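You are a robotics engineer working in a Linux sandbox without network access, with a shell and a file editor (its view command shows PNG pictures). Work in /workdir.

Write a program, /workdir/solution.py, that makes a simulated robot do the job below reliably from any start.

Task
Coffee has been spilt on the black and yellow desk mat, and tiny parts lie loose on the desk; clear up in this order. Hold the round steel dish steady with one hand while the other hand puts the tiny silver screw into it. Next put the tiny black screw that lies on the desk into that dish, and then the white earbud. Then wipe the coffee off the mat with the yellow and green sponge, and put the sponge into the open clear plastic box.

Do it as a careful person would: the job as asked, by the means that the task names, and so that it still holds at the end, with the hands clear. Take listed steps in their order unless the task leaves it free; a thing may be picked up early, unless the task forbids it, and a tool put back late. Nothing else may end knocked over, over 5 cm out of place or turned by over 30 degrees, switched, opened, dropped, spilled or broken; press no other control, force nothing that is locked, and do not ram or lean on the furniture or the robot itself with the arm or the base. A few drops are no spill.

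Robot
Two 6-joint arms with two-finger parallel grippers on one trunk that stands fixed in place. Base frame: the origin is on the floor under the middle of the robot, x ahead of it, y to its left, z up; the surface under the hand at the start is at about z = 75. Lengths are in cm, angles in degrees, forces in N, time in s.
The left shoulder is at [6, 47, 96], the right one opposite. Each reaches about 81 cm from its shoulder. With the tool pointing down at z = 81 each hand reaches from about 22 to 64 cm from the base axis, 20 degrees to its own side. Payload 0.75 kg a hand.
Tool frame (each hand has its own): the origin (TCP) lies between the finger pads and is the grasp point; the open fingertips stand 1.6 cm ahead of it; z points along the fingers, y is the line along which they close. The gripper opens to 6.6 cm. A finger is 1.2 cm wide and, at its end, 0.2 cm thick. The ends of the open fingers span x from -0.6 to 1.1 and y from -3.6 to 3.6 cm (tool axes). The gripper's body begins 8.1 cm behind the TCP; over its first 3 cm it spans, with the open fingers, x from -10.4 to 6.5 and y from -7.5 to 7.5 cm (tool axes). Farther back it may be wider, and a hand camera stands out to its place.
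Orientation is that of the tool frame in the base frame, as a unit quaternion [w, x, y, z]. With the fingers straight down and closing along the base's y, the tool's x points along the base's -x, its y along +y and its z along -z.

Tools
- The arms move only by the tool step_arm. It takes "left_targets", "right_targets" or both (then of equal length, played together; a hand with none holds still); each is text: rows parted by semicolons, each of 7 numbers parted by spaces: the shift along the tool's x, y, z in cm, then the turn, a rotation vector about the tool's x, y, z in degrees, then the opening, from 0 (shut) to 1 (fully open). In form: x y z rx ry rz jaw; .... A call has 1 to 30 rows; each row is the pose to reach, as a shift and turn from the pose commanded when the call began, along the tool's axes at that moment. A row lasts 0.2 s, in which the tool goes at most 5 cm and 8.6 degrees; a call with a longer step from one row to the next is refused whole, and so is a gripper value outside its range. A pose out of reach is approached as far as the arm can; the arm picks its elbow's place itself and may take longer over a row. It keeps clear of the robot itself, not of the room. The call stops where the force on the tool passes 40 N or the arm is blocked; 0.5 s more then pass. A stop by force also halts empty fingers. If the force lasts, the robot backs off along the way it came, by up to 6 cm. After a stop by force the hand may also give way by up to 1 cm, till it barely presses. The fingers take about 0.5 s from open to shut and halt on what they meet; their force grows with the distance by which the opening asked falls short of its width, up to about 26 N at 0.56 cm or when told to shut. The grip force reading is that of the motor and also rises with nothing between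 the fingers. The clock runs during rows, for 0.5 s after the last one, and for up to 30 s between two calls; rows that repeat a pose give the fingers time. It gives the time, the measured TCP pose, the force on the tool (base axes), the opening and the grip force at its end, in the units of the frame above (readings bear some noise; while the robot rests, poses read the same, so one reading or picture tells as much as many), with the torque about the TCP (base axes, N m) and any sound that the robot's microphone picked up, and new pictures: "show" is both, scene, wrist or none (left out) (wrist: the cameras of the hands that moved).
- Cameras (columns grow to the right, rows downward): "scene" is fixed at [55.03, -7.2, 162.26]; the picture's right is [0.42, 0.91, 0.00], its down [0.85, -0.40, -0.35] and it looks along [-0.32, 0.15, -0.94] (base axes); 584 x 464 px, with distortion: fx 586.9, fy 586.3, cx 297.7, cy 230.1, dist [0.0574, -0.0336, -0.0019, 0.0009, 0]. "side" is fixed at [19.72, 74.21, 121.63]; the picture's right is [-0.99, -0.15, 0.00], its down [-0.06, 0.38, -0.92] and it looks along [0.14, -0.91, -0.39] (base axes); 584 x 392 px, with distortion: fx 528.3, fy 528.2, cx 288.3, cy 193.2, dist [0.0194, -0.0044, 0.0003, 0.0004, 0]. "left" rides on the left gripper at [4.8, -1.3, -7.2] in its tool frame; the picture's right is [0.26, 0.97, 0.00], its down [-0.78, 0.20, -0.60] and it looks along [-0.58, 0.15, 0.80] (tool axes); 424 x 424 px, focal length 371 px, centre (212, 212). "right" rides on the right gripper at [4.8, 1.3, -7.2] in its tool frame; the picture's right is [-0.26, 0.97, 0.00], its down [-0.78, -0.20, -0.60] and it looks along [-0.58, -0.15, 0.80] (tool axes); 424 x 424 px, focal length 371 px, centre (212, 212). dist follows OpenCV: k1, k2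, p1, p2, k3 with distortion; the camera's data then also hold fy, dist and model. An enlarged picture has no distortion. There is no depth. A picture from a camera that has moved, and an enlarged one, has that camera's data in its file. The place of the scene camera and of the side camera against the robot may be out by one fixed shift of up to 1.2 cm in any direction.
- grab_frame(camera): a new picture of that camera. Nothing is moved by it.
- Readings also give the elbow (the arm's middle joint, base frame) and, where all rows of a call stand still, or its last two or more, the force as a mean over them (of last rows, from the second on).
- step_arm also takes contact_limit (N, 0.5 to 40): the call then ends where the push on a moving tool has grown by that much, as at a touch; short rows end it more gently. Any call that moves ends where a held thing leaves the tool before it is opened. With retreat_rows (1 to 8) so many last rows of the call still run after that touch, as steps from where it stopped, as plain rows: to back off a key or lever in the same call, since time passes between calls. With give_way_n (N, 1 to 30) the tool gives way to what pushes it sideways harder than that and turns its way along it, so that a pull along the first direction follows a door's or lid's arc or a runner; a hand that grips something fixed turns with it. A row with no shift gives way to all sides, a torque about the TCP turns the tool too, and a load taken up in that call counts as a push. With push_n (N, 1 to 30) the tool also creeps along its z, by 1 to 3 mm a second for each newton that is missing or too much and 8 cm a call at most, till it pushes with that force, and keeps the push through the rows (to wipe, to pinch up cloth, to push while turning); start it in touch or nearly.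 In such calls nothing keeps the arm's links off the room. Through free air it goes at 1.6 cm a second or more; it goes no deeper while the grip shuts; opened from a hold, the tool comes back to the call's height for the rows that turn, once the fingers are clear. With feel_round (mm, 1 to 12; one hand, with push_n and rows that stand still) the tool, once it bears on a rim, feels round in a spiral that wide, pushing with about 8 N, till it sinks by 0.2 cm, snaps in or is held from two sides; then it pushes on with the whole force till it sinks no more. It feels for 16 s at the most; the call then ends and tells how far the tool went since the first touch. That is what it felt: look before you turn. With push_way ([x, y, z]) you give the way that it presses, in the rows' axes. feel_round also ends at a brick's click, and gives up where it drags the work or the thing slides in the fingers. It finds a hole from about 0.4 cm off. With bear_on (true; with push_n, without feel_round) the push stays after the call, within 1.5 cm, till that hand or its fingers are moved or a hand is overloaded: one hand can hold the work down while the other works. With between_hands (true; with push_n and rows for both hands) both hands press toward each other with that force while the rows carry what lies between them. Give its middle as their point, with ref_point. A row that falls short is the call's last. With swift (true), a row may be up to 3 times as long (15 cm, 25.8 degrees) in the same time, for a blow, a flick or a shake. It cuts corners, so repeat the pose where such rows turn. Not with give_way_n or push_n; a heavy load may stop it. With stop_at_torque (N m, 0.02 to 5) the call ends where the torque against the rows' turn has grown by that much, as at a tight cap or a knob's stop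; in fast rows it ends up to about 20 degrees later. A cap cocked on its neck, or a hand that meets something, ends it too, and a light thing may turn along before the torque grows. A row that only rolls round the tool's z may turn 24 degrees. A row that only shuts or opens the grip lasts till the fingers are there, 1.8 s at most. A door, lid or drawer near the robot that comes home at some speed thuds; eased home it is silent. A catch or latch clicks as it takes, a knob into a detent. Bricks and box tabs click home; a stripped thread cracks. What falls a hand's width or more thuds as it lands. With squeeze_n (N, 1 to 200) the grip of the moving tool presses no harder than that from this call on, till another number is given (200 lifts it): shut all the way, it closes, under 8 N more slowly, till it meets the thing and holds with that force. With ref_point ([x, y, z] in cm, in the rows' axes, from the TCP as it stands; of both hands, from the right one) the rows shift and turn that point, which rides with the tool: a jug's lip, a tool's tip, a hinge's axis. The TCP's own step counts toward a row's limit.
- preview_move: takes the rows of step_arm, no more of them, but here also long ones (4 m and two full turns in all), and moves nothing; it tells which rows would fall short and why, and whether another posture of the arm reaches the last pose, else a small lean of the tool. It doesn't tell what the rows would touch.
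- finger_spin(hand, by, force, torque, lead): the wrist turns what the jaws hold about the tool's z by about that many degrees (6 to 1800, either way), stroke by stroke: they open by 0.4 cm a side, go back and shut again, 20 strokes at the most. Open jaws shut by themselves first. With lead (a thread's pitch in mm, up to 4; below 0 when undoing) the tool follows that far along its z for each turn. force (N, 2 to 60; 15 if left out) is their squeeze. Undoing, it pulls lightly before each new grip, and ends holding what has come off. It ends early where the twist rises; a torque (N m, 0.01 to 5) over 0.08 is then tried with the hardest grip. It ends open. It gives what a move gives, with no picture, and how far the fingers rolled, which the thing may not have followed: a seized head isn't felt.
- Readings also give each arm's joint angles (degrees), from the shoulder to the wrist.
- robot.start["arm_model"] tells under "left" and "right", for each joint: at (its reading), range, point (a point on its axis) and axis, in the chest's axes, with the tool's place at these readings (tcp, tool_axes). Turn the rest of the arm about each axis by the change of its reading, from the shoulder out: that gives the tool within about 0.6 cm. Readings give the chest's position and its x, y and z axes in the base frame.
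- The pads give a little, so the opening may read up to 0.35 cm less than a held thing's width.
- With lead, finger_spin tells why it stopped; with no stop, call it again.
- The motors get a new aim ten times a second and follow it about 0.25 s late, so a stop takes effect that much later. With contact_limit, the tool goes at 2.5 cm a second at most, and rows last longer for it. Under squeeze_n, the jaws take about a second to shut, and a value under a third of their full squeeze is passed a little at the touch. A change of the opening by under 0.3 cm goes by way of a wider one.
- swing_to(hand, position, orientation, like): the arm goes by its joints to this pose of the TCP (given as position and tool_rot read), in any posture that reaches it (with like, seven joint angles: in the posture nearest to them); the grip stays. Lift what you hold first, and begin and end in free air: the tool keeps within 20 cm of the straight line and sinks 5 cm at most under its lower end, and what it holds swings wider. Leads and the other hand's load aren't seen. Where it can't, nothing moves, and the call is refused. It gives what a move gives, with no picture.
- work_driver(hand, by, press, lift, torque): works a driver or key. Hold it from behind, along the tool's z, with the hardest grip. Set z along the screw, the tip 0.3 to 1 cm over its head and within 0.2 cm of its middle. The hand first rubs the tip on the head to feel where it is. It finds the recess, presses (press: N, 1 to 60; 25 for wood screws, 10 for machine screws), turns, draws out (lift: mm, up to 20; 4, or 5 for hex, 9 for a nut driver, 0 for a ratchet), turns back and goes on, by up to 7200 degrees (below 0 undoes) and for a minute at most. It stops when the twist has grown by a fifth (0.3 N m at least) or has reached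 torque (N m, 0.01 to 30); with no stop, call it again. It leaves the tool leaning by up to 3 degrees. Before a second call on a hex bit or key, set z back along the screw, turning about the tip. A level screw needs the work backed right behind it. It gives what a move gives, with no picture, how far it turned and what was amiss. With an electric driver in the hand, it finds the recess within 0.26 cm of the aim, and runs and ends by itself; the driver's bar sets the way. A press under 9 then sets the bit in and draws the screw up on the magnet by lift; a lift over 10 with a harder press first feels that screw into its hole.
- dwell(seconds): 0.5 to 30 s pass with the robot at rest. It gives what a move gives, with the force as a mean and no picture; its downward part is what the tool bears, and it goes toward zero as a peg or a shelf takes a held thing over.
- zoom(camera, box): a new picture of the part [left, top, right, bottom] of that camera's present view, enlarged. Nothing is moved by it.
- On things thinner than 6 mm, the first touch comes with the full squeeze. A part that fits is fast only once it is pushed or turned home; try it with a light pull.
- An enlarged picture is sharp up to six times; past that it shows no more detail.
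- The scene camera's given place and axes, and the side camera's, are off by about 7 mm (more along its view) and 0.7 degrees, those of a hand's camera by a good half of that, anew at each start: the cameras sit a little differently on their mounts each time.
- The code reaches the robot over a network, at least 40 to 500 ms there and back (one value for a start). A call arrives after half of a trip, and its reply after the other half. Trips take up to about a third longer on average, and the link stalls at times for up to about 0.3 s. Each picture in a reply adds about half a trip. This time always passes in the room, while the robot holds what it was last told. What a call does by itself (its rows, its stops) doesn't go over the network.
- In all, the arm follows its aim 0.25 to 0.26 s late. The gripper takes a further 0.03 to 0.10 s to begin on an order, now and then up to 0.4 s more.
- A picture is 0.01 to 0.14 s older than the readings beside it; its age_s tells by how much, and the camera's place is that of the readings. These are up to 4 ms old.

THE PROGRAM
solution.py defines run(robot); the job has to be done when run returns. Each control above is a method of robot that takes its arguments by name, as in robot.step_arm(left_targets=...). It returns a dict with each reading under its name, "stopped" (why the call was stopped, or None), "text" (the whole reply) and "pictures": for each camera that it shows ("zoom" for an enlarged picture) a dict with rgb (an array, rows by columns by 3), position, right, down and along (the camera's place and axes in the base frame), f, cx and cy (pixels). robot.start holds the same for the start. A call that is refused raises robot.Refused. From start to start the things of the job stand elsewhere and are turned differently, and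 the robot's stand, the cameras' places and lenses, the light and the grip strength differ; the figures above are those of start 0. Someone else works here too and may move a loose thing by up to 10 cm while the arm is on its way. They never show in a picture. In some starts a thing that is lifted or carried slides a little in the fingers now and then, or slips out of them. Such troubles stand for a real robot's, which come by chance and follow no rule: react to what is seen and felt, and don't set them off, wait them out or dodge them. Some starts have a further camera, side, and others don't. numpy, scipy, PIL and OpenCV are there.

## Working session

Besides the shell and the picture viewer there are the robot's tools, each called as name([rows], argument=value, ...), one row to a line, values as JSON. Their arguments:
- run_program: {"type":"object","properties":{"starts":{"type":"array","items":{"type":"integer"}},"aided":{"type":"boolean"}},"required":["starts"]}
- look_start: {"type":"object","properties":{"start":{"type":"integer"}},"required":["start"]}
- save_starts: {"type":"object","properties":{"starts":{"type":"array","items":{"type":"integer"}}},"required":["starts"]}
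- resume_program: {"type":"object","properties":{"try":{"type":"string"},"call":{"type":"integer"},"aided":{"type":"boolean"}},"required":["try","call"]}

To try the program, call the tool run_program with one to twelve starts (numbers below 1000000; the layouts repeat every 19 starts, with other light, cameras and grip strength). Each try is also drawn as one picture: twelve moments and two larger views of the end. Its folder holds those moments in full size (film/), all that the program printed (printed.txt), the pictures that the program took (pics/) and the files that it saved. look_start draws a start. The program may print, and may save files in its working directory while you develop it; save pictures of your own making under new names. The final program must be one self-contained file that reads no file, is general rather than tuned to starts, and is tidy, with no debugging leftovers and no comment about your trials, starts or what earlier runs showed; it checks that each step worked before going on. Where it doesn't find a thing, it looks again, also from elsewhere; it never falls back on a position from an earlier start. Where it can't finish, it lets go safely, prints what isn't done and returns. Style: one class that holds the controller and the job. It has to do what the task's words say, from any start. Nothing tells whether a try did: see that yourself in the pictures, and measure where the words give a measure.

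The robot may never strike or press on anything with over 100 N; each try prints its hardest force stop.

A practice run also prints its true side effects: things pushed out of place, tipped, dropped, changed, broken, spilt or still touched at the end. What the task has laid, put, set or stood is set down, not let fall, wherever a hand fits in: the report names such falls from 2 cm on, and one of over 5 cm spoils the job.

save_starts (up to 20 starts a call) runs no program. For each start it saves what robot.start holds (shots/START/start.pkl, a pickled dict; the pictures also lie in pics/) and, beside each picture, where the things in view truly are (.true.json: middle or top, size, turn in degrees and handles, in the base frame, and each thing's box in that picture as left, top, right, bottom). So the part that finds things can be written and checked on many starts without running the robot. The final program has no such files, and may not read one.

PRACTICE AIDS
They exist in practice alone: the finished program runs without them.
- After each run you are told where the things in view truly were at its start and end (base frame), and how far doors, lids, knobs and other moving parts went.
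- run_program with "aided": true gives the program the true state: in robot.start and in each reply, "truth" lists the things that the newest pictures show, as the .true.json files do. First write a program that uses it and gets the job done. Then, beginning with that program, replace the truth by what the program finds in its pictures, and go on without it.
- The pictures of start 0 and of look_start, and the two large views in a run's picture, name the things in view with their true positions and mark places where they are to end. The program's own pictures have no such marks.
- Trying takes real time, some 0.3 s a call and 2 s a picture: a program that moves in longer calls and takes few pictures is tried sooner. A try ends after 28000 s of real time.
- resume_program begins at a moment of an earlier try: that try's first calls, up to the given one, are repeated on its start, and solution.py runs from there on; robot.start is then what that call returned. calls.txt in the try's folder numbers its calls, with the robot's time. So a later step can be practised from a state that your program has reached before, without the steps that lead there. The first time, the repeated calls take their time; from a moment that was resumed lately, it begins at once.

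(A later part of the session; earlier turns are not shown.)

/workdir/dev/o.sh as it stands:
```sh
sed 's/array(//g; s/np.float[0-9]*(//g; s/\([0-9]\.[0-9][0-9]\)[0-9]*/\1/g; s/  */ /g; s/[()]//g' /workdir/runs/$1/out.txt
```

run_program(starts=[72315,115943,107581,451484,212446,918320], aided=true)

```text
start 72315: the program ran to its end; ended at 1105 s after 490 calls; force stops 0; side effects: case screw was let fall 2 cm into its place; earbud was let fall 3 cm into its place; picture: runs/037_start72315/film.png
truly, at the start (base frame, cm): steel parts dish middle [45.0, -12.1, 77.1], turned -92.0 degrees; case screw middle [41.7, -1.5, 75.3], turned 115.0 degrees; parts dish top [45.0, -12.1, 76.4], turned -92.0 degrees; case screw middle [44.4, 8.4, 75.3], turned -78.0 degrees; earbud middle [38.0, -25.0, 76.1], turned -45.0 degrees; sponge middle [43.8, 15.7, 76.6]; screw tub top [55.0, 11.0, 75.4], turned -90.0 degrees; parts box middle [55.0, 11.0, 78.0], turned -90.0 degrees; video adapter cover middle [39.3, 42.9, 77.6], turned -37.0 degrees
truly, at the end (base frame, cm): steel parts dish middle [44.9, -12.2, 77.1], turned -98.0 degrees; case screw middle [42.2, -9.4, 76.6], turned 57.0 degrees; parts dish top [44.9, -12.2, 76.4], turned -98.0 degrees; case screw middle [48.2, -14.4, 76.7], turned 140.0 degrees; earbud middle [41.5, -14.0, 77.4], turned -111.0 degrees; sponge middle [55.0, 10.6, 77.0]; screw tub top [55.0, 11.0, 75.4], turned -90.0 degrees; video adapter cover middle [39.3, 42.9, 77.6], turned -37.0 degrees; opened home computer middle [50.3, 51.0, 78.9], turned -37.0 degrees; desk mat middle [54.9, 65.0, 75.1], turned -90.0 degrees; memory chip middle [62.9, -48.9, 75.3], turned -102.0 degrees; memory chip middle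 [63.4, -43.8, 75.3], turned -66.0 degrees
truly, parts that move: soldering station switch turns from 0 (shut) to 44 (open) degrees: -0 at the start, -0 to -0 on the way, -0 at the end; temperature dial turns from 0 (shut) to 270 (open) degrees: 0 at the start, 0 to 0 on the way, 0 at the end; right key slides from 0 (shut) to 4 (open) mm: -0 at the start, -0 to -0 on the way, -0 at the end; down key slides from 0 (shut) to 4 (open) mm: -0 at the start, -0 to -0 on the way, -0 at the end; left key slides from 0 (shut) to 4 (open) mm: -0 at the start, -0 to -0 on the way, -0 at the end

start 115943: the program ran to its end; ended at 1446 s after 688 calls; force stops 0; side effects: sponge was laid on the spill, not wiped over it; case screw was let fall 3 cm into its place; picture: runs/037_start115943/film.png
truly, at the start (base frame, cm): steel parts dish middle [45.6, -8.4, 77.1], turned -106.0 degrees; case screw middle [36.7, 10.9, 75.3], turned -149.0 degrees; parts dish top [45.6, -8.4, 76.4], turned -106.0 degrees; case screw middle [43.2, 11.6, 75.3], turned 24.0 degrees; earbud middle [32.1, -13.3, 76.1], turned 22.0 degrees; sponge middle [38.9, 19.6, 76.6]; screw tub top [50.0, 16.0, 75.4], turned -90.0 degrees; parts box middle [50.0, 16.0, 78.0], turned -90.0 degrees; video adapter cover middle [34.3, 47.9, 77.6], turned -37.0 degrees; circuit board middle [60.6, -18.2, 76.0], turned -86.0 degrees; soldering iron middle [62.2, -2.8, 78.8], turned -90.0 degrees; soldering station switch middle [68.7, 9.6, 82.0], turned to -0.0 degrees (shut 0.0, open 44.0); iron stand middle [62.2, -3.2, 77.3], turned -90.0 degrees; circuit board middle [60.6, -27.2, 76.0], turned -114.0 degrees; temperature dial middle [68.8, 11.6, 78.1], turned to 0.0 degrees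 (shut 0.0, open 270.0); opened home computer middle [45.3, 56.0, 78.9], turned -37.0 degrees
truly, at the end (base frame, cm): steel parts dish middle [45.3, -8.5, 77.1], turned -103.0 degrees; case screw middle [42.4, -5.4, 76.6], turned 168.0 degrees; parts dish top [45.3, -8.5, 76.4], turned -103.0 degrees; case screw middle [46.7, -7.5, 76.7], turned 12.0 degrees; earbud middle [3.5, -19.2, 5.6], turned -147.0 degrees; sponge middle [38.9, 19.6, 76.6]; screw tub top [50.0, 16.0, 75.4], turned -90.0 degrees; video adapter cover middle [34.3, 47.9, 77.6], turned -37.0 degrees; opened home computer middle [45.3, 56.0, 78.9], turned -37.0 degrees; memory chip middle [57.9, -43.9, 75.3], turned -102.0 degrees; memory chip middle [58.4, -38.8, 75.3], turned -66.0 degrees; desk mat middle [49.9, 70.0, 75.1], turned -90.0 degrees; memory chip middle [62.2, -41.2, 75.3], turned -128.0 degrees; solder wick middle [59.5, -33.5, 75.4], turned -115.0 degrees; copy socket lever middle [66.7, -55.4, 80.4], turned to 0.0 degrees (shut 0.0, open 80.0)
truly, parts that move: soldering station switch turns from 0 (shut) to 44 (open) degrees: -0 at the start, -0 to -0 on the way, -0 at the end; temperature dial turns from 0 (shut) to 270 (open) degrees: 0 at the start, 0 to 0 on the way, 0 at the end; right key slides from 0 (shut) to 4 (open) mm: -0 at the start, -0 to -0 on the way, -0 at the end; down key slides from 0 (shut) to 4 (open) mm: -0 at the start, -0 to -0 on the way, -0 at the end; eraser timer dial turns from 0 (shut) to 270 (open) degrees: 0 at the start, 0 to 0 on the way, 0 at the end; eraser drawer slides from 0 (shut) to 100 (open) mm: 0 at the start, 0 to 0 on the way, 0 at the end; fan rotor turns from 0 (shut) to 360 (open) degrees: 0 at the start, 0 to 0 on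 the way, 0 at the end; end key slides from 0 (shut) to 4 (open) mm: -0 at the start, -0 to -0 on the way, -0 at the end

start 107581: the program ran to its end; ended at 911 s after 428 calls; force stops 0; side effects: case screw was let fall 3 cm into its place; picture: runs/037_start107581/film.png
truly, at the start (base frame, cm): steel parts dish middle [41.0, 1.0, 77.1], turned -90.0 degrees; parts dish top [41.0, 1.0, 76.4], turned -90.0 degrees; case screw middle [41.8, 12.3, 75.3], turned -38.0 degrees; earbud middle [37.8, -12.5, 76.1], turned 61.0 degrees; sponge middle [36.6, 18.9, 76.6]; screw tub top [50.0, 16.0, 75.4], turned -90.0 degrees; parts box middle [50.0, 16.0, 78.0], turned -90.0 degrees; soldering iron middle [62.2, -2.8, 78.8], turned -90.0 degrees; iron stand middle [62.2, -3.3, 77.3], turned -90.0 degrees; circuit board middle [60.6, -18.2, 76.0], turned -86.0 degrees; soldering station switch middle [68.7, 9.6, 82.0], turned to -0.0 degrees (shut 0.0, open 44.0); video adapter cover middle [34.3, 47.9, 77.6], turned -37.0 degrees; temperature dial middle [68.8, 11.6, 78.1], turned to 0.0 degrees (shut 0.0, open 270.0); circuit board middle [60.6, -27.2, 76.0], turned -114.0 degrees; opened home computer middle [45.3, 56.0, 78.9], turned -37.0 degrees; circuit board middle [68.4, -19.6, 76.0], turned -59.0 degrees
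truly, at the end (base frame, cm): steel parts dish middle [41.1, 1.0, 77.1], turned -91.0 degrees; case screw middle [39.0, 5.0, 76.6], turned -50.0 degrees; parts dish top [41.1, 1.0, 76.4], turned -91.0 degrees; case screw middle [41.3, 0.7, 76.7], turned -49.0 degrees; earbud middle [37.9, 2.9, 77.5], turned -175.0 degrees; sponge middle [50.0, 15.5, 77.0]; screw tub top [50.0, 16.0, 75.4], turned -90.0 degrees; video adapter cover middle [34.3, 47.9, 77.6], turned -37.0 degrees; opened home computer middle [45.3, 56.0, 78.9], turned -37.0 degrees; memory chip middle [57.9, -43.9, 75.3], turned -102.0 degrees; memory chip middle [58.4, -38.8, 75.3], turned -66.0 degrees; desk mat middle [49.9, 70.0, 75.1], turned -90.0 degrees; memory chip middle [62.2, -41.2, 75.3], turned -128.0 degrees; solder wick middle [59.4, -33.6, 75.4], turned -115.0 degrees
truly, parts that move: soldering station switch turns from 0 (shut) to 44 (open) degrees: -0 at the start, -0 to -0 on the way, -0 at the end; temperature dial turns from 0 (shut) to 270 (open) degrees: 0 at the start, 0 to 0 on the way, 0 at the end; right key slides from 0 (shut) to 4 (open) mm: -0 at the start, -0 to -0 on the way, -0 at the end; down key slides from 0 (shut) to 4 (open) mm: -0 at the start, -0 to -0 on the way, -0 at the end; fume fan switch turns from 0 (shut) to 44 (open) degrees: -0 at the start, -0 to -0 on the way, -0 at the end; end key slides from 0 (shut) to 4 (open) mm: -0 at the start, -0 to -0 on the way, -0 at the end; eraser timer dial turns from 0 (shut) to 270 (open) degrees: 0 at the start, 0 to 0 on the way, 0 at the end; fan rotor turns from 0 (shut) to 360 (open) degrees: 0 at the start, 0 to 0 on the way, 0 at the end

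start 451484: the program ran to its end; ended at 1015 s after 438 calls; force stops 0; side effects: case screw was let fall 4 cm into its place; earbud was let fall 3 cm into its place; picture: runs/037_start451484/film.png
truly, at the start (base frame, cm): steel parts dish middle [39.4, -7.8, 77.1], turned 160.0 degrees; case screw middle [38.7, 6.8, 75.3], turned 47.0 degrees; parts dish top [39.4, -7.8, 76.4], turned 160.0 degrees; case screw middle [32.3, 7.8, 75.3], turned -134.0 degrees; earbud middle [38.2, -20.1, 76.1], turned -75.0 degrees; sponge middle [37.3, 14.7, 76.6]; screw tub top [50.0, 11.0, 75.4], turned -90.0 degrees; parts box middle [50.0, 11.0, 78.0], turned -90.0 degrees; video adapter cover middle [34.3, 42.9, 77.6], turned -37.0 degrees; soldering iron middle [62.2, -7.8, 78.8], turned -90.0 degrees; opened home computer middle [45.3, 51.0, 78.9], turned -37.0 degrees; circuit board middle [60.6, -23.2, 76.0], turned -86.0 degrees; iron stand middle [62.2, -8.3, 77.3], turned -90.0 degrees; soldering station switch middle [68.7, 4.6, 82.0], turned to -0.0 degrees (shut 0.0, open 44.0); temperature dial middle [68.8, 6.6, 78.1], turned to 0.0 degrees (shut 0.0, open 270.0); iron cord middle [69.7, 15.1, 75.5]
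truly, at the end (base frame, cm): steel parts dish middle [39.9, -8.0, 77.1], turned 154.0 degrees; case screw middle [39.5, -7.2, 76.7], turned 119.0 degrees; parts dish top [39.9, -8.0, 76.4], turned 154.0 degrees; case screw middle [36.8, -6.1, 76.6], turned 45.0 degrees; earbud middle [37.7, -10.1, 77.5], turned -75.0 degrees; sponge middle [50.0, 10.2, 77.0]; screw tub top [49.9, 10.9, 75.4], turned -90.0 degrees; video adapter cover middle [34.3, 42.9, 77.6], turned -37.0 degrees; opened home computer middle [45.3, 51.0, 78.9], turned -37.0 degrees; desk mat middle [49.9, 65.0, 75.1], turned -90.0 degrees; memory chip middle [57.9, -48.9, 75.3], turned -102.0 degrees; memory chip middle [58.4, -43.8, 75.3], turned -66.0 degrees; solder wick middle [59.4, -38.6, 75.4], turned -115.0 degrees; memory chip middle [62.2, -46.2, 75.3], turned -128.0 degrees
truly, parts that move: soldering station switch turns from 0 (shut) to 44 (open) degrees: -0 at the start, -0 to -0 on the way, -0 at the end; temperature dial turns from 0 (shut) to 270 (open) degrees: 0 at the start, 0 to 0 on the way, 0 at the end; right key slides from 0 (shut) to 4 (open) mm: -0 at the start, -0 to -0 on the way, -0 at the end; down key slides from 0 (shut) to 4 (open) mm: -0 at the start, -0 to -0 on the way, -0 at the end; left key slides from 0 (shut) to 4 (open) mm: -0 at the start, -0 to -0 on the way, -0 at the end

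start 212446: the program ran to its end; ended at 1123 s after 586 calls; force stops 0; side effects: sponge was laid on the spill, not wiped over it; case screw was let fall 4 cm into its place; case screw was let fall 4 cm into its place; picture: runs/037_start212446/film.png
truly, at the start (base frame, cm): steel parts dish middle [43.9, -9.6, 77.1], turned -146.0 degrees; case screw middle [38.4, 7.6, 75.3], turned -45.0 degrees; parts dish top [43.9, -9.6, 76.4], turned -146.0 degrees; case screw middle [34.7, 5.3, 75.3], turned 81.0 degrees; earbud middle [34.9, -25.6, 76.1], turned -151.0 degrees; sponge middle [35.1, 14.2, 76.6]; screw tub top [50.0, 11.0, 75.4], turned -90.0 degrees; parts box middle [50.0, 11.0, 78.0], turned -90.0 degrees; opened home computer middle [45.3, 51.0, 78.9], turned -37.0 degrees; soldering station switch middle [68.7, 4.6, 82.0], turned to -0.0 degrees (shut 0.0, open 44.0); temperature dial middle [68.8, 6.6, 78.1], turned to 0.0 degrees (shut 0.0, open 270.0); iron cord middle [69.7, 15.1, 75.5]; soldering iron middle [62.2, -7.8, 78.8], turned -90.0 degrees
truly, at the end (base frame, cm): steel parts dish middle [44.1, -9.5, 77.1], turned -149.0 degrees; case screw middle [43.6, -7.4, 76.6], turned -19.0 degrees; parts dish top [44.1, -9.5, 76.4], turned -149.0 degrees; case screw middle [41.1, -4.6, 76.7], turned 34.0 degrees; earbud middle [34.9, -25.6, 76.1], turned -151.0 degrees; sponge middle [35.1, 14.2, 76.6]; screw tub top [50.0, 11.0, 75.4], turned -90.0 degrees; video adapter cover middle [34.3, 42.9, 77.6], turned -37.0 degrees; opened home computer middle [45.3, 51.0, 78.9], turned -37.0 degrees; desk mat middle [49.9, 65.0, 75.1], turned -90.0 degrees; memory chip middle [57.9, -48.9, 75.3], turned -102.0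 degrees; memory chip middle [58.4, -43.8, 75.3], turned -66.0 degrees; solder wick middle [59.4, -38.6, 75.4], turned -115.0 degrees; memory chip middle [62.2, -46.2, 75.3], turned -128.0 degrees
truly, parts that move: soldering station switch turns from 0 (shut) to 44 (open) degrees: -0 at the start, -0 to -0 on the way, -0 at the end; temperature dial turns from 0 (shut) to 270 (open) degrees: 0 at the start, 0 to 0 on the way, 0 at the end; right key slides from 0 (shut) to 4 (open) mm: -0 at the start, -0 to -0 on the way, -0 at the end; down key slides from 0 (shut) to 4 (open) mm: -0 at the start, -0 to -0 on the way, -0 at the end; left key slides from 0 (shut) to 4 (open) mm: -0 at the start, -0 to -0 on the way, -0 at the end; fume fan switch turns from 0 (shut) to 44 (open) degrees: -0 at the start, -0 to -0 on the way, -0 at the end; end key slides from 0 (shut) to 4 (open) mm: -0 at the start, -0 to -0 on the way, -0 at the end; second ctrl key slides from 0 (shut) to 4 (open) mm: -0 at the start, -0 to -0 on the way, -0 at the end

start 918320: the program ran to its end; ended at 980 s after 447 calls; force stops 0; side effects: case screw was let fall 2 cm into its place; picture: runs/037_start918320/film.png
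truly, at the start (base frame, cm): steel parts dish middle [46.0, 1.0, 77.1], turned -90.0 degrees; case screw middle [35.8, 7.3, 75.3], turned -40.0 degrees; parts dish top [46.0, 1.0, 76.4], turned -90.0 degrees; case screw middle [35.7, 4.8, 75.3], turned -11.0 degrees; earbud middle [37.5, -11.5, 76.1], turned -120.0 degrees; sponge middle [43.4, 19.4, 76.6]; screw tub top [55.0, 16.0, 75.4], turned -90.0 degrees; parts box middle [55.0, 16.0, 78.0], turned -90.0 degrees; soldering iron middle [67.2, -2.8, 78.8], turned -90.0 degrees; video adapter cover middle [39.3, 47.9, 77.6], turned -37.0 degrees; iron stand middle [67.2, -3.3, 77.3], turned -90.0 degrees; circuit board middle [65.6, -18.2, 76.0], turned -86.0 degrees; circuit board middle [65.6, -27.2, 76.0], turned -114.0 degrees; soldering station switch middle [73.7, 9.6, 82.0], turned to -0.0 degrees (shut 0.0, open 44.0)
truly, at the end (base frame, cm): steel parts dish middle [46.0, 0.8, 77.1], turned -91.0 degrees; case screw middle [46.6, 0.4, 76.6], turned -54.0 degrees; parts dish top [46.0, 0.8, 76.4], turned -91.0 degrees; case screw middle [46.9, 3.9, 76.6], turned -84.0 degrees; earbud middle [44.4, 3.6, 77.6], turned 84.0 degrees; sponge middle [55.1, 15.5, 77.0]; screw tub top [55.0, 16.0, 75.4], turned -90.0 degrees; video adapter cover middle [39.3, 47.9, 77.6], turned -37.0 degrees; opened home computer middle [50.3, 56.0, 78.9], turned -37.0 degrees; memory chip middle [62.9, -43.9, 75.3], turned -102.0 degrees; desk mat middle [54.9, 70.0, 75.1], turned -90.0 degrees
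truly, parts that move: soldering station switch turns from 0 (shut) to 44 (open) degrees: -0 at the start, -0 to -0 on the way, -0 at the end; temperature dial turns from 0 (shut) to 270 (open) degrees: 0 at the start, 0 to 0 on the way, 0 at the end; right key slides from 0 (shut) to 4 (open) mm: -0 at the start, -0 to -0 on the way, -0 at the end; down key slides from 0 (shut) to 4 (open) mm: -0 at the start, -0 to -0 on the way, -0 at the end; end key slides from 0 (shut) to 4 (open) mm: -0 at the start, -0 to -0 on the way, -0 at the end
```

```bash
cd /workdir/dev; for r in ../runs/037*; do echo $r; sh o.sh $(basename $r) | grep "FAULT\|Setback\|Not done\|cleared\|Error" | cut -c1-170; done
```

```text
../runs/037_start107581
[77] FAULT silver screw 1 [38.01 5.92 80.83] 0.0 [[39.0, 5.0, 76.6], 104, [41.8, 12.3, 75.3], 1]
[78] Setback: the silver screw is not in the fingers
[158] FAULT black screw 1 [40.88 12.09 80.86] 0.0 [[39.0, 5.0, 76.6], 104, [41.6, 12.2, 75.2], 104]
[159] Setback: the black screw is not in the fingers
[261] FAULT earbud 2 [39.41 -0.98 80.07] 0.03 [[37.9, 2.9, 77.5], 76]
[262] Setback: the earbud is not in the fingers
[337] FAULT sponge 1 [38.79 22.01 78.94] 0.0 [[37.7, 22.8, 76.8], None]
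[338] Setback: the sponge is not in the fingers
[428] The desk is cleared.
../runs/037_start115943
[80] FAULT silver screw 1 [42.25 -3.08 80.68] 0.0 [[42.4, -5.4, 76.6], 160, [43.2, 11.6, 75.3], 1]
[81] Setback: the silver screw is not in the fingers
[168] FAULT black screw 2 [43.64 -7.46 80.12] 0.0 [[42.4, -5.4, 76.6], 160, [46.7, -7.5, 76.7], 15]
[169] Setback: the black screw is not in the fingers
[250] FAULT earbud 1 [ 32.16 -13.11 80.87] 0.04 [[3.5, -19.2, 5.6], 128]
[251] Setback: the earbud is not in the fingers
[316] Setback: the earbud is not in sight
[378] Setback: the earbud is not in sight
[440] Setback: the earbud is not in sight
[502] Setback: the earbud is not in sight
[564] Setback: the earbud is not in sight
[626] Setback: the earbud is not in sight
[688] Setback: the earbud is not in sight
[688] Not done: put the earbud into the dish; wipe up the coffee and put the sponge into the box
../runs/037_start212446
[79] FAULT silver screw 2 [43.18 -7.95 80.54] 0.0 [[43.6, -7.4, 76.6], 104, [34.7, 5.3, 75.3], 1]
[80] Setback: the silver screw is not in the fingers
[162] FAULT black screw 1 [41.1 -5.2 81.14] 0.0 [[43.6, -7.4, 76.6], 104, [41.1, -4.6, 76.7], 15]
[163] Setback: the black screw is not in the fingers
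[226] Setback: the black screw is not in sight
[286] Setback: the black screw is not in sight
[346] Setback: the black screw is not in sight
[406] Setback: the black screw is not in sight
[466] Setback: the black screw is not in sight
[526] Setback: the black screw is not in sight
[586] Setback: the black screw is not in sight
[586] Not done: put the black screw into the dish; put the earbud into the dish; wipe up the coffee and put the sponge into the box
../runs/037_start451484
[78] FAULT silver screw 1 [38.57 1.78 80.95] 0.0 [[38.6, 1.7, 75.3], 15, [32.3, 7.8, 75.3], 1]
[79] Setback: the silver screw is not in the fingers
[189] FAULT black screw 1 [37.95 -3.23 80.88] 0.0 [[39.5, -7.2, 76.7], 74, [36.7, -6.1, 76.6], 160]
[190] Setback: the black screw is not in the fingers
[271] FAULT earbud 2 [38.03 -9.63 80.2 ] 0.0 [[37.6, -10.1, 77.5], 0]
[272] Setback: the earbud is not in the fingers
[356] FAULT sponge 9 [42.78 19.06 85.15] 0.0 [[41.6, 19.2, 76.9], None]
[357] Setback: the sponge is not in the fingers
[438] The desk is cleared.
../runs/037_start72315
[79] FAULT silver screw 2 [ 43.41 -10.7 80.32] 0.0 [[42.8, -9.8, 76.7], 74, [44.4, 8.4, 75.3], 1]
[80] Setback: the silver screw is not in the fingers
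[154] Setback: the silver screw is not seen where it was
[238] FAULT black screw 2 [ 43.5 -10.75 79.71] 0.0 [[42.2, -9.4, 76.6], 160, [45.3, -11.7, 76.6], 133]
[239] Setback: the black screw is not in the fingers
[321] FAULT earbud 2 [ 44.81 -12.34 79.48] 0.0 [[41.5, -14.0, 77.4], 170]
[322] Setback: the earbud is not in the fingers
[398] FAULT sponge 1 [44.45 19.37 78.88] 0.0 [[43.6, 19.2, 76.9], None]
[399] Setback: the sponge is not in the fingers
[490] The desk is cleared.
../runs/037_start918320
[79] FAULT silver screw 1 [35.3 7.57 81.21] 0.0 [[36.1, 7.8, 75.2], 104, [35.7, 4.8, 75.3], 1]
[80] Setback: the silver screw is not in the fingers
[191] FAULT black screw 2 [45.5 3.36 78.74] 0.0 [[46.6, 0.4, 76.6], 104, [46.9, 3.9, 76.6], 160]
[192] Setback: the black screw is not in the fingers
[274] FAULT earbud 2 [43.82 -1.58 78.97] 0.0 [[44.4, 3.6, 77.6], 99]
[275] Setback: the earbud is not in the fingers
[361] FAULT sponge 9 [44.23 28.24 78.77] 0.0 [[43.4, 28.5, 76.9], None]
[362] Setback: the sponge is not in the fingers
[447] The desk is cleared.
```

```bash
cd /workdir; ls; wc -l src/*.py; cat src/a_head.py src/b_geometry.py src/c_views.py
```

```text
cache
dev
pics
runs
shots
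solution.py
src
start0
view
   52 src/a_head.py
  199 src/b_geometry.py
  172 src/c_views.py
  276 src/d_find.py
  254 src/m_job.py
  446 src/n_steps.py
 1399 total
"""Clear the desk: two screws and an earbud into the dish, wipe up the coffee, box the sponge.

The motor readings are off by several degrees, so the program first calibrates both arms and
the cameras against each other on the grain of the desk. All later poses are true ones.

A pose is [x, y, z, lean x, lean y, yaw]: the point between the ends of the fingers (cm), how
far the wrist leans toward the base's x and y, and the turn from the start's heading (degrees).
"""
from functools import lru_cache
from itertools import product
from types import SimpleNamespace

import cv2
import numpy as np
from scipy import ndimage
from scipy.optimize import least_squares, minimize
from scipy.spatial import cKDTree
from scipy.spatial.transform import Rotation

DESK = 75.0
MAT = DESK + 0.3
WORK_AREA = (27.0, 66.0, -46.0, 44.0)       # x from, x to, y from, y to
DISH = SimpleNamespace(size=(14.94, 14.94), corner=7.47, top=DESK + 4.1, taper=1.6, faint=0.1)
BOX = SimpleNamespace(size=(16.0, 8.8), corner=2.3, top=DESK + 6.0, taper=0.8, faint=0.03)
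SPONGE = SimpleNamespace(size=(9.5, 6.5), corner=0.8, top=DESK + 3.1, taper=0.0)
EARBUD = SimpleNamespace(size=(2.5, 2.5), corner=1.25, top=DESK + 2.1, taper=0.0)
SCREW = SimpleNamespace(size=(1.6, 0.6), corner=0.3, top=DESK + 0.6, taper=0.0)
DISH_FLOOR = DESK + 1.3
EARBUD_RADIUS = 1.1
HOVER = DESK + 7.0                          # fingertips clear of every loose thing
CRUISE = DESK + 12.0
PARKING_POSES = (28, 48, 101, 0, 0, -20), (22, 63, 101, 0, 0, 25), (44, 48, 101, 0, 0, -20)    # of the left hand
PRELOAD = 0.35                              # how far below the desk the fingers aim, to be sure to touch it
RIM_LEAN = 20.0                             # the wall of the dish slopes outward
RIM_OPENING = 2.6
SPONGE_GIVE = 0.6                           # how far a finger may press into it in passing
SPONGE_GRIP = DESK + 1.3
SPONGE_OFFSET = 1.2                         # gripped ahead of its middle, so that it hangs deeper into the box
STROKE = 3.0
ATTEMPTS = 8

DOWN = np.diag([-1.0, 1.0, -1.0])
TIP = np.array([0.32, 0.0, 1.6])            # between the ends of the fingers, tool frame
OPEN = 6.6
WRIST_BEHIND_TIP = 21.6
REACH = 58.3                                # shoulder to wrist, with the elbow still bent
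LINK = 30.3                                 # upper arm and forearm
JOINTS = [0, 1, 3, 4, 5, 6]
JOINT_LAG = np.radians([0.13, 1.2, 0.4, 0.1, 0.25, 0.1])
JOINT_SAG = np.radians([0.0, -0.6, -0.3, 0.0, -0.2, 0.0])
GRAIN_STEP = 0.1
NO_BALLS = np.empty((0, 4))


# ---------------------------------------------------------------- geometry and kinematics

def turn(vector):
    return cv2.Rodrigues(np.asarray(vector, float))[0]


def turn_vector(matrix):
    return Rotation.from_matrix(matrix).as_rotvec()


def squared_up(matrix):
    u, _, v = np.linalg.svd(np.asarray(matrix, float))
    return u @ v


def heading(degrees):
    return np.stack([np.cos(np.radians(degrees)), np.sin(np.radians(degrees))], -1)


def bearing(vector):
    return np.degrees(np.arctan2(vector[1], vector[0]))


def aligned(yaw_near, yaw):
    """Of a yaw and its opposite, the one that is nearer."""
    return (yaw - yaw_near + 90) % 180 - 90 + yaw_near


def length(vectors):
    return np.linalg.norm(vectors, axis=-1)


def at_level(xy, z):
    xy = np.asarray(xy, float)
    return np.concatenate([xy, np.broadcast_to(z, xy.shape[:-1])[..., None]], -1)


def axes_of(pose):
    """Tool axes (as columns) of one pose or of an array of poses."""
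    angles = np.radians(np.asarray(pose, float)[..., 3:])
    lean = np.stack([-angles[..., 1], angles[..., 0], 0 * angles[..., 0]], -1)
    return (Rotation.from_rotvec(lean) * Rotation.from_rotvec(angles * [0, 0, 1])).as_matrix() @ DOWN


def pose_from(tip, axes, yaw_near):
    up = -axes[:, 2]
    lean = up[:2] / np.sinc(np.arccos(np.clip(up[2], -1, 1)) / np.pi)
    yaw = bearing((turn([lean[1], -lean[0], 0]) @ axes @ DOWN)[:, 0])
    return np.r_[tip, np.degrees(lean), (yaw - yaw_near + 180) % 360 - 180 + yaw_near]


def shifted(pose, x=0.0, y=0.0, z=0.0):
    return pose + np.array([x, y, z, 0, 0, 0])


def at_height(pose, z):
    return shifted(pose, z=z - pose[2])


def backed_to(pose, z):
    """The pose moved along its fingers till the tip is at height z."""
    along = axes_of(pose)[:, 2]
    return shifted(pose, *(along * (z - pose[2]) / along[2]))


def forward(arm, angles):
    """TCP, tool axes and Jacobian at these joint angles."""
    rotation, shift = np.eye(3), np.zeros(3)
    axes, points = [], []
    for axis, point, change in zip(arm.axis, arm.point, angles - arm.at):
        axes.append(rotation @ axis)
        points.append(rotation @ point + shift)
        rotation = rotation @ turn(axis * change)
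        shift = points[-1] - rotation @ point
    tcp = rotation @ arm.tcp + shift
    return tcp, rotation @ arm.tool_axes, np.hstack([np.cross(axes, tcp - points), axes]).T


def inverse(arm, tcp, axes, angles):
    """Joint angles near the given ones that put the TCP there."""
    weight = np.array([1, 1, 1, 20, 20, 20])
    for _ in range(20):
        place, rotation, jacobian = forward(arm, angles)
        error = np.r_[tcp - place, turn_vector(axes @ rotation.T)] * weight
        if length(error) < 1e-3:
            break
        jacobian = jacobian * weight[:, None]
        step = np.linalg.solve(jacobian.T @ jacobian + 0.3 * np.eye(6), jacobian.T @ error)
        angles = angles + step * min(1.0, 0.3 / np.abs(step).max())
    return angles


def stretch(arm, pose):
    """Distance from the shoulder to the wrist."""
    return length(pose[..., :3] - WRIST_BEHIND_TIP * axes_of(pose)[..., 2] - arm.shoulder)


def within_reach(arm, pose):
    """The pose, leaning toward the shoulder as far as the reach calls for."""
    pose = np.array(pose, float)
    home = arm.shoulder[:2] - pose[:2]
    while stretch(arm, pose) > REACH and length(pose[3:5]) < 60:
        pose[3:5] += 0.25 * home / length(home)
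    return pose


def finger_section(side, opening, back):
    """Corners (tool frame) of a finger's cross-section at this distance from its end."""
    outer = min(0.28 + 0.477 * back, 2.7)
    rear = 0.8 + 0.19 * back + 0.6 * (back > 6)
    front = -0.16 - 0.373 * min(back, 7.5)
    return np.array([[x, side * (opening / 2 + y), TIP[2] - back]
                     for x in (rear, front) for y in (0.108 * back, outer)])


@lru_cache
def hand_balls(opening):
    """Balls (x, y, z from the tip in tool axes, and radius) that outline the fingers and the hand."""
    balls = []
    for side, back in product((-1, 1), (0, 0.6, 1.3, 2, 2.7, 3.3, 3.9, 4.5, 5.1, 6, 7.5, 9)):
        corners = finger_section(side, opening, back)
        balls += [[*point, 0] for point in (corners[1], corners[3], corners[[1, 3]].mean(0), corners[2])]
    balls += [[x, y, -8.9, 1.6] for x, y in product((-1.5, 1.5), np.linspace(-6.2, 6.2, 6))]
    balls += [[5.2, y, -8.6, 1.5] for y in (-1.3, 1.3)]
    balls += [[x, 0, -11.3, 2.9] for x in (-9.3, -5.5, 3)]
    balls += [[0, 0, z, 4.0] for z in (-13, -16.5, -20, -23)]
    return np.array(balls) - [*TIP, 0]


def hand_at(poses, opening):
    """The hand's balls in the base frame, for one pose or for an array of poses."""
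    balls = hand_balls(opening)
    centres = poses[..., None, :3] + balls[:, :3] @ axes_of(poses).swapaxes(-1, -2)
    return at_level(centres, balls[:, 3])


def arm_at(arm, poses, opening):
    """The balls of the hand together with those of the forearm and the upper arm."""
    wrist = poses[..., :3] - WRIST_BEHIND_TIP * axes_of(poses)[..., 2]
    span = arm.shoulder - wrist
    up = np.cross(np.cross(span, [0, 0, 1]), span)
    bend = up * (np.sqrt(np.maximum(LINK ** 2 - length(span) ** 2 / 4, 0)) / length(up))[..., None]
    links = [wrist + share * span + (1 - abs(2 * share - 1)) * bend for share in np.arange(1, 13) / 12]
    return np.concatenate([hand_at(poses, opening), at_level(np.stack(links, -2), 4.0)], -2)


def swept_by(arm, path, opening):
    poses = np.vstack([np.linspace(start, stop, int(length((stop - start) / [1, 1, 1, 4, 4, 4]) / 4) + 2)
                       for start, stop in zip(path, path[1:])])
    return arm_at(arm, poses, opening).reshape(-1, 4)


def parking_pose(arm, eye):
    """A pose beside the work area in which the arm hides little of it from this eye."""
    rays = at_level(grid_over(WORK_AREA, 2.0), DESK).reshape(-1, 1, 3) - eye

    def hidden(pose):
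        balls = arm_at(arm, pose, OPEN)
        return (length(np.cross(rays, balls[:, :3] - eye)) < balls[:, 3] * length(rays)).any(1).mean().round(1)

    return min(np.array(PARKING_POSES, float) * [1, arm.side, 1, 1, arm.side, arm.side], key=hidden)


def resting_on(poses, opening, z):
    """The poses, raised or lowered till the lowest corner of a finger is at height z."""
    balls = hand_at(poses, opening)
    return poses + np.multiply.outer(z - balls[..., 2].min(-1), [0, 0, 1, 0, 0, 0])


def gap_to_thing(balls, thing):
    """Room between the balls and a thing, taken as a solid prism that tapers downward."""
    shape = thing.shape
    flat = (balls[..., :2] - thing.place) @ np.transpose([heading(thing.yaw), heading(thing.yaw + 90)])
    flat = abs(flat) - np.array(shape.size) / 2 + shape.corner
    above = balls[..., 2] - shape.top - 0.1
    beside = length(np.maximum(flat, 0)) + np.minimum(flat.max(-1), 0) - shape.corner
    beside = beside + 0.7 * shape.taper * np.maximum(-above, 0) / (shape.top - DESK)
    gap = np.hypot(np.maximum(beside, 0), np.maximum(above, 0)) + np.minimum(np.maximum(beside, above), 0)
    return (gap - balls[..., 3]).min(-1)


def gap_to_balls(balls, others):
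    gaps = [cKDTree(others[others[:, 3] == radius, :3]).query(balls[..., :3])[0] - radius
            for radius in np.unique(others[:, 3])]
    return (np.min(gaps, 0, initial=np.inf) - balls[..., 3]).min(-1)


def leans(most, step):
    grid = grid_over((-most, most + 1, -most, most + 1), step).reshape(-1, 2)
    return grid[length(grid) <= most]


def poses_from(*choices):
    """One row for every way to pick from each list of choices."""
    choices = [np.reshape(choice, (len(choice), -1)) for choice in choices]
    picks = np.indices([len(choice) for choice in choices]).reshape(len(choices), -1)
    return np.hstack([choice[pick] for choice, pick in zip(choices, picks)]).astype(float)


# ---------------------------------------------------------------- pictures

def make_view(picture):
    return SimpleNamespace(
        rgb=np.asarray(picture["rgb"]), place=np.array(picture["position"], float),
        axes=squared_up(np.transpose([picture["right"], picture["down"], picture["along"]])),
        focal=np.array([picture["f"], picture.get("fy") or picture["f"]], float),
        centre=np.array([picture["cx"], picture["cy"]]) - 0.5, dist=picture.get("dist"),
        clear=np.ones(np.shape(picture["rgb"])[:2], np.uint8))


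def changed(record, **fields):
    return SimpleNamespace(**{**vars(record), **fields})


def mounted(view, arm):
    tcp, axes, _ = forward(arm, view.motors + arm.offset)
    return changed(view, place=tcp + axes @ arm.camera_place, axes=axes @ arm.camera_axes)


def project(view, points):
    local = (np.asarray(points, float) - view.place) @ view.axes
    flat = local[..., :2] / np.maximum(local[..., 2:], 0.05)
    if view.dist is not None:
        k1, k2, p1, p2, k3 = view.dist
        x, y = np.moveaxis(np.clip(flat, -0.9, 0.9), -1, 0)
        r = x * x + y * y
        gain = 1 + k1 * r + k2 * r ** 2 + k3 * r ** 3
        flat = np.stack([x * gain + 2 * p1 * x * y + p2 * (r + 2 * x * x),
                         y * gain + p1 * (r + 2 * y * y) + 2 * p2 * x * y], -1)
    return flat * view.focal + view.centre


def sample(image, pixels):
    return ndimage.map_coordinates(image, [pixels[..., 1], pixels[..., 0]], order=1, mode="nearest")


def in_sight(view, points):
    pixels = project(view, points)
    return ndimage.map_coordinates(view.clear, [pixels[..., 1], pixels[..., 0]], order=0) > 0


def blur(image, sigma):
    return cv2.GaussianBlur(image.astype(np.float32), (0, 0), sigma)


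def blur_within(image, mask, sigma):
    mask = mask.astype(np.float32)
    if image.ndim == 3:
        mask = np.dstack([mask] * 3)
    return blur(image * mask, sigma) / (blur(mask, sigma) + 1e-6)


def disc(radius):
    return cv2.getStructuringElement(cv2.MORPH_ELLIPSE, (2 * int(round(radius)) + 1,) * 2)


def grid_over(area, step):
    return np.stack(np.meshgrid(np.arange(area[0], area[1], step), np.arange(area[2], area[3], step),
                                indexing="ij"), -1)


def pixel_size(view, points):
    """Width of the bit of level surface that one pixel covers at these points."""
    depth = np.maximum((points - view.place) @ view.axes[:, 2], 1.0)
    return depth / view.focal[0] * np.sqrt(depth / np.maximum(view.place[2] - points[..., 2], 1.0))


def plan_view(view, grid, z, coarsest=0.25):
    """The picture as seen from above on the level z, and where it shows that level."""
    points = at_level(grid, z)
    pixels = project(view, points).astype(np.float32)
    size = pixel_size(view, points)
    seen = (cv2.remap(view.clear, pixels, None, cv2.INTER_NEAREST) > 0) & (size < coarsest)
    image = view.rgb.astype(np.float32)
    if seen.any():
        sigma = 0.45 * (grid[1, 0, 0] - grid[0, 0, 0]) / np.median(size[seen])
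        if sigma > 0.5:
            image = blur(image, sigma)
    return cv2.remap(image, pixels, None, cv2.INTER_LINEAR, borderMode=cv2.BORDER_REPLICATE), seen


# ---------------------------------------------------------------- calibration

def grain(view, grid):
    """Fine texture of the desk top, free of brightness and contrast."""
    image, seen = plan_view(view, grid, DESK, 0.2)
    shade = np.log(image.mean(2) + 15)
    fine = blur_within(shade, seen, 0.8) - blur_within(shade, seen, 2.5)
    return fine / np.sqrt(blur_within(fine * fine, seen, 3) + 2e-5) * seen, seen


def match_grain(view, grid, reference, radius, half=15):
    """Pairs of places: where the view puts a patch of grain, and where the reference has it."""
    texture, seen = grain(view, grid)
    cover = cv2.blur(seen.astype(np.float32), (2 * half + 1,) * 2)
    span = int(radius / GRAIN_STEP)
    padded = np.pad(reference, span)
    pairs = []
    for i, j in product(*(range(half, n - half, half) for n in texture.shape)):
        if cover[i, j] < 0.85 or reference[i, j] == 0:
            continue
        fit = cv2.matchTemplate(padded[i - half:i + half + 1 + 2 * span, j - half:j + half + 1 + 2 * span],
                                texture[i - half:i + half + 1, j - half:j + half + 1], cv2.TM_CCORR_NORMED)
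        _, best, _, (b, a) = cv2.minMaxLoc(fit)
        if best > 0.35 and 0 < a < 2 * span and 0 < b < 2 * span:
            before, after = fit[[a - 1, a], [b, b - 1]], fit[[a + 1, a], [b, b + 1]]
            peak = np.array([a, b]) - span + 0.5 * (before - after) / (before - 2 * best + after - 1e-9)
            pairs.append([grid[i, j], grid[i, j] + peak * GRAIN_STEP])
    return np.reshape(pairs, (-1, 2, 2))


def register(view, grid, reference):
    """Lay a hand view on the reference. Gives its matching rays (camera axes) and their places."""
    spread = np.array([0.7, 0.7, 0.7, 0.05, 0.05, 0.05])
    random = np.random.default_rng(0)
    for radius, tolerance in ((5.0, 0.4), (2.0, 0.25), (0.8, 0.2)):
        pairs = match_grain(view, grid, reference, radius)
        if len(pairs) < 20:
            return None
        rays = at_level(pairs[:, 0], DESK) - view.place
        motion = np.stack([np.broadcast_to(unit, rays.shape) for unit in np.eye(3)]
                          + [np.cross(unit, rays) for unit in np.eye(3)], -1)
        motion = (motion[:, :2] - (rays[:, :2] / rays[:, 2:])[..., None] * motion[:, 2:]) * spread
        moved = pairs[:, 1] - pairs[:, 0]
        damping = np.eye(6) * (tolerance / 2) ** 2
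        draws = random.integers(len(pairs), size=(800, 3))
        system = motion[draws].reshape(-1, 6, 6)
        guesses = np.linalg.solve(system.swapaxes(1, 2) @ system + damping,
                                  system.swapaxes(1, 2) @ moved[draws].reshape(-1, 6, 1))[..., 0]
        misses = length(np.einsum("mij,nj->nmi", motion, guesses) - moved)
        guess = guesses[np.argmax(np.exp(-(misses / tolerance) ** 2).sum(1) - 0.1 * (guesses ** 2).sum(1))]
        for _ in range(6):
            miss = length(motion @ guess - moved)
            weight = np.exp(-0.5 * (miss / tolerance) ** 2)[:, None]
            system = (motion * weight[..., None]).reshape(-1, 6)
            guess = np.linalg.solve(system.T @ system + damping, system.T @ (moved * weight).ravel())
        good = miss < tolerance
        found = rays[good] @ view.axes, pairs[good, 1]
        guess = guess * spread
        view = changed(view, place=view.place + guess[:3], axes=turn(guess[3:]) @ view.axes)
    return found if good.sum() >= max(30, 0.5 * len(good)) else None


def fingertip_edges():
    """Points along the edges that outline the open fingertips in a hand camera."""
    edges = []
    for side in (-1, 1):
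        end, back = finger_section(side, OPEN, 0.0), finger_section(side, OPEN, 2.0)
        for start, stop in ((back[1], end[1]), (end[0], end[2]), (end[2], back[2])):
            edges.append(np.linspace(start, stop, 12)[1:-1][::side])
    return np.array(edges)


def fit_fingertips(views, place, axes):
    """Place of a hand camera in the tool frame, from where the open fingertips show."""
    shade = np.log(np.sort([view.rgb.mean(2) for view in views], 0)[-2:].mean(0) + 10)
    camera = changed(views[0], place=place, axes=axes)
    edges = fingertip_edges()
    pixels = project(camera, edges)
    along = pixels[:, -1] - pixels[:, 0]
    outward = (along[:, ::-1] * [-1, 1] / length(along)[:, None])[:, None]
    shift = np.zeros(3)
    for span, gap in ((1.5, 6.0), (0.3, 2.5), (0.08, 1.5)):
        shifts = shift + np.array(list(product(np.linspace(-span, span, 21), repeat=3)))
        pixels = project(camera, edges - shifts[:, None, None])
        soft = blur(shade, gap / 1.5)
        contrast = sample(soft, pixels + gap * outward) - sample(soft, pixels - gap * outward)
        shift = shifts[np.argmax(contrast.mean((1, 2)))]
    return place + shift
```

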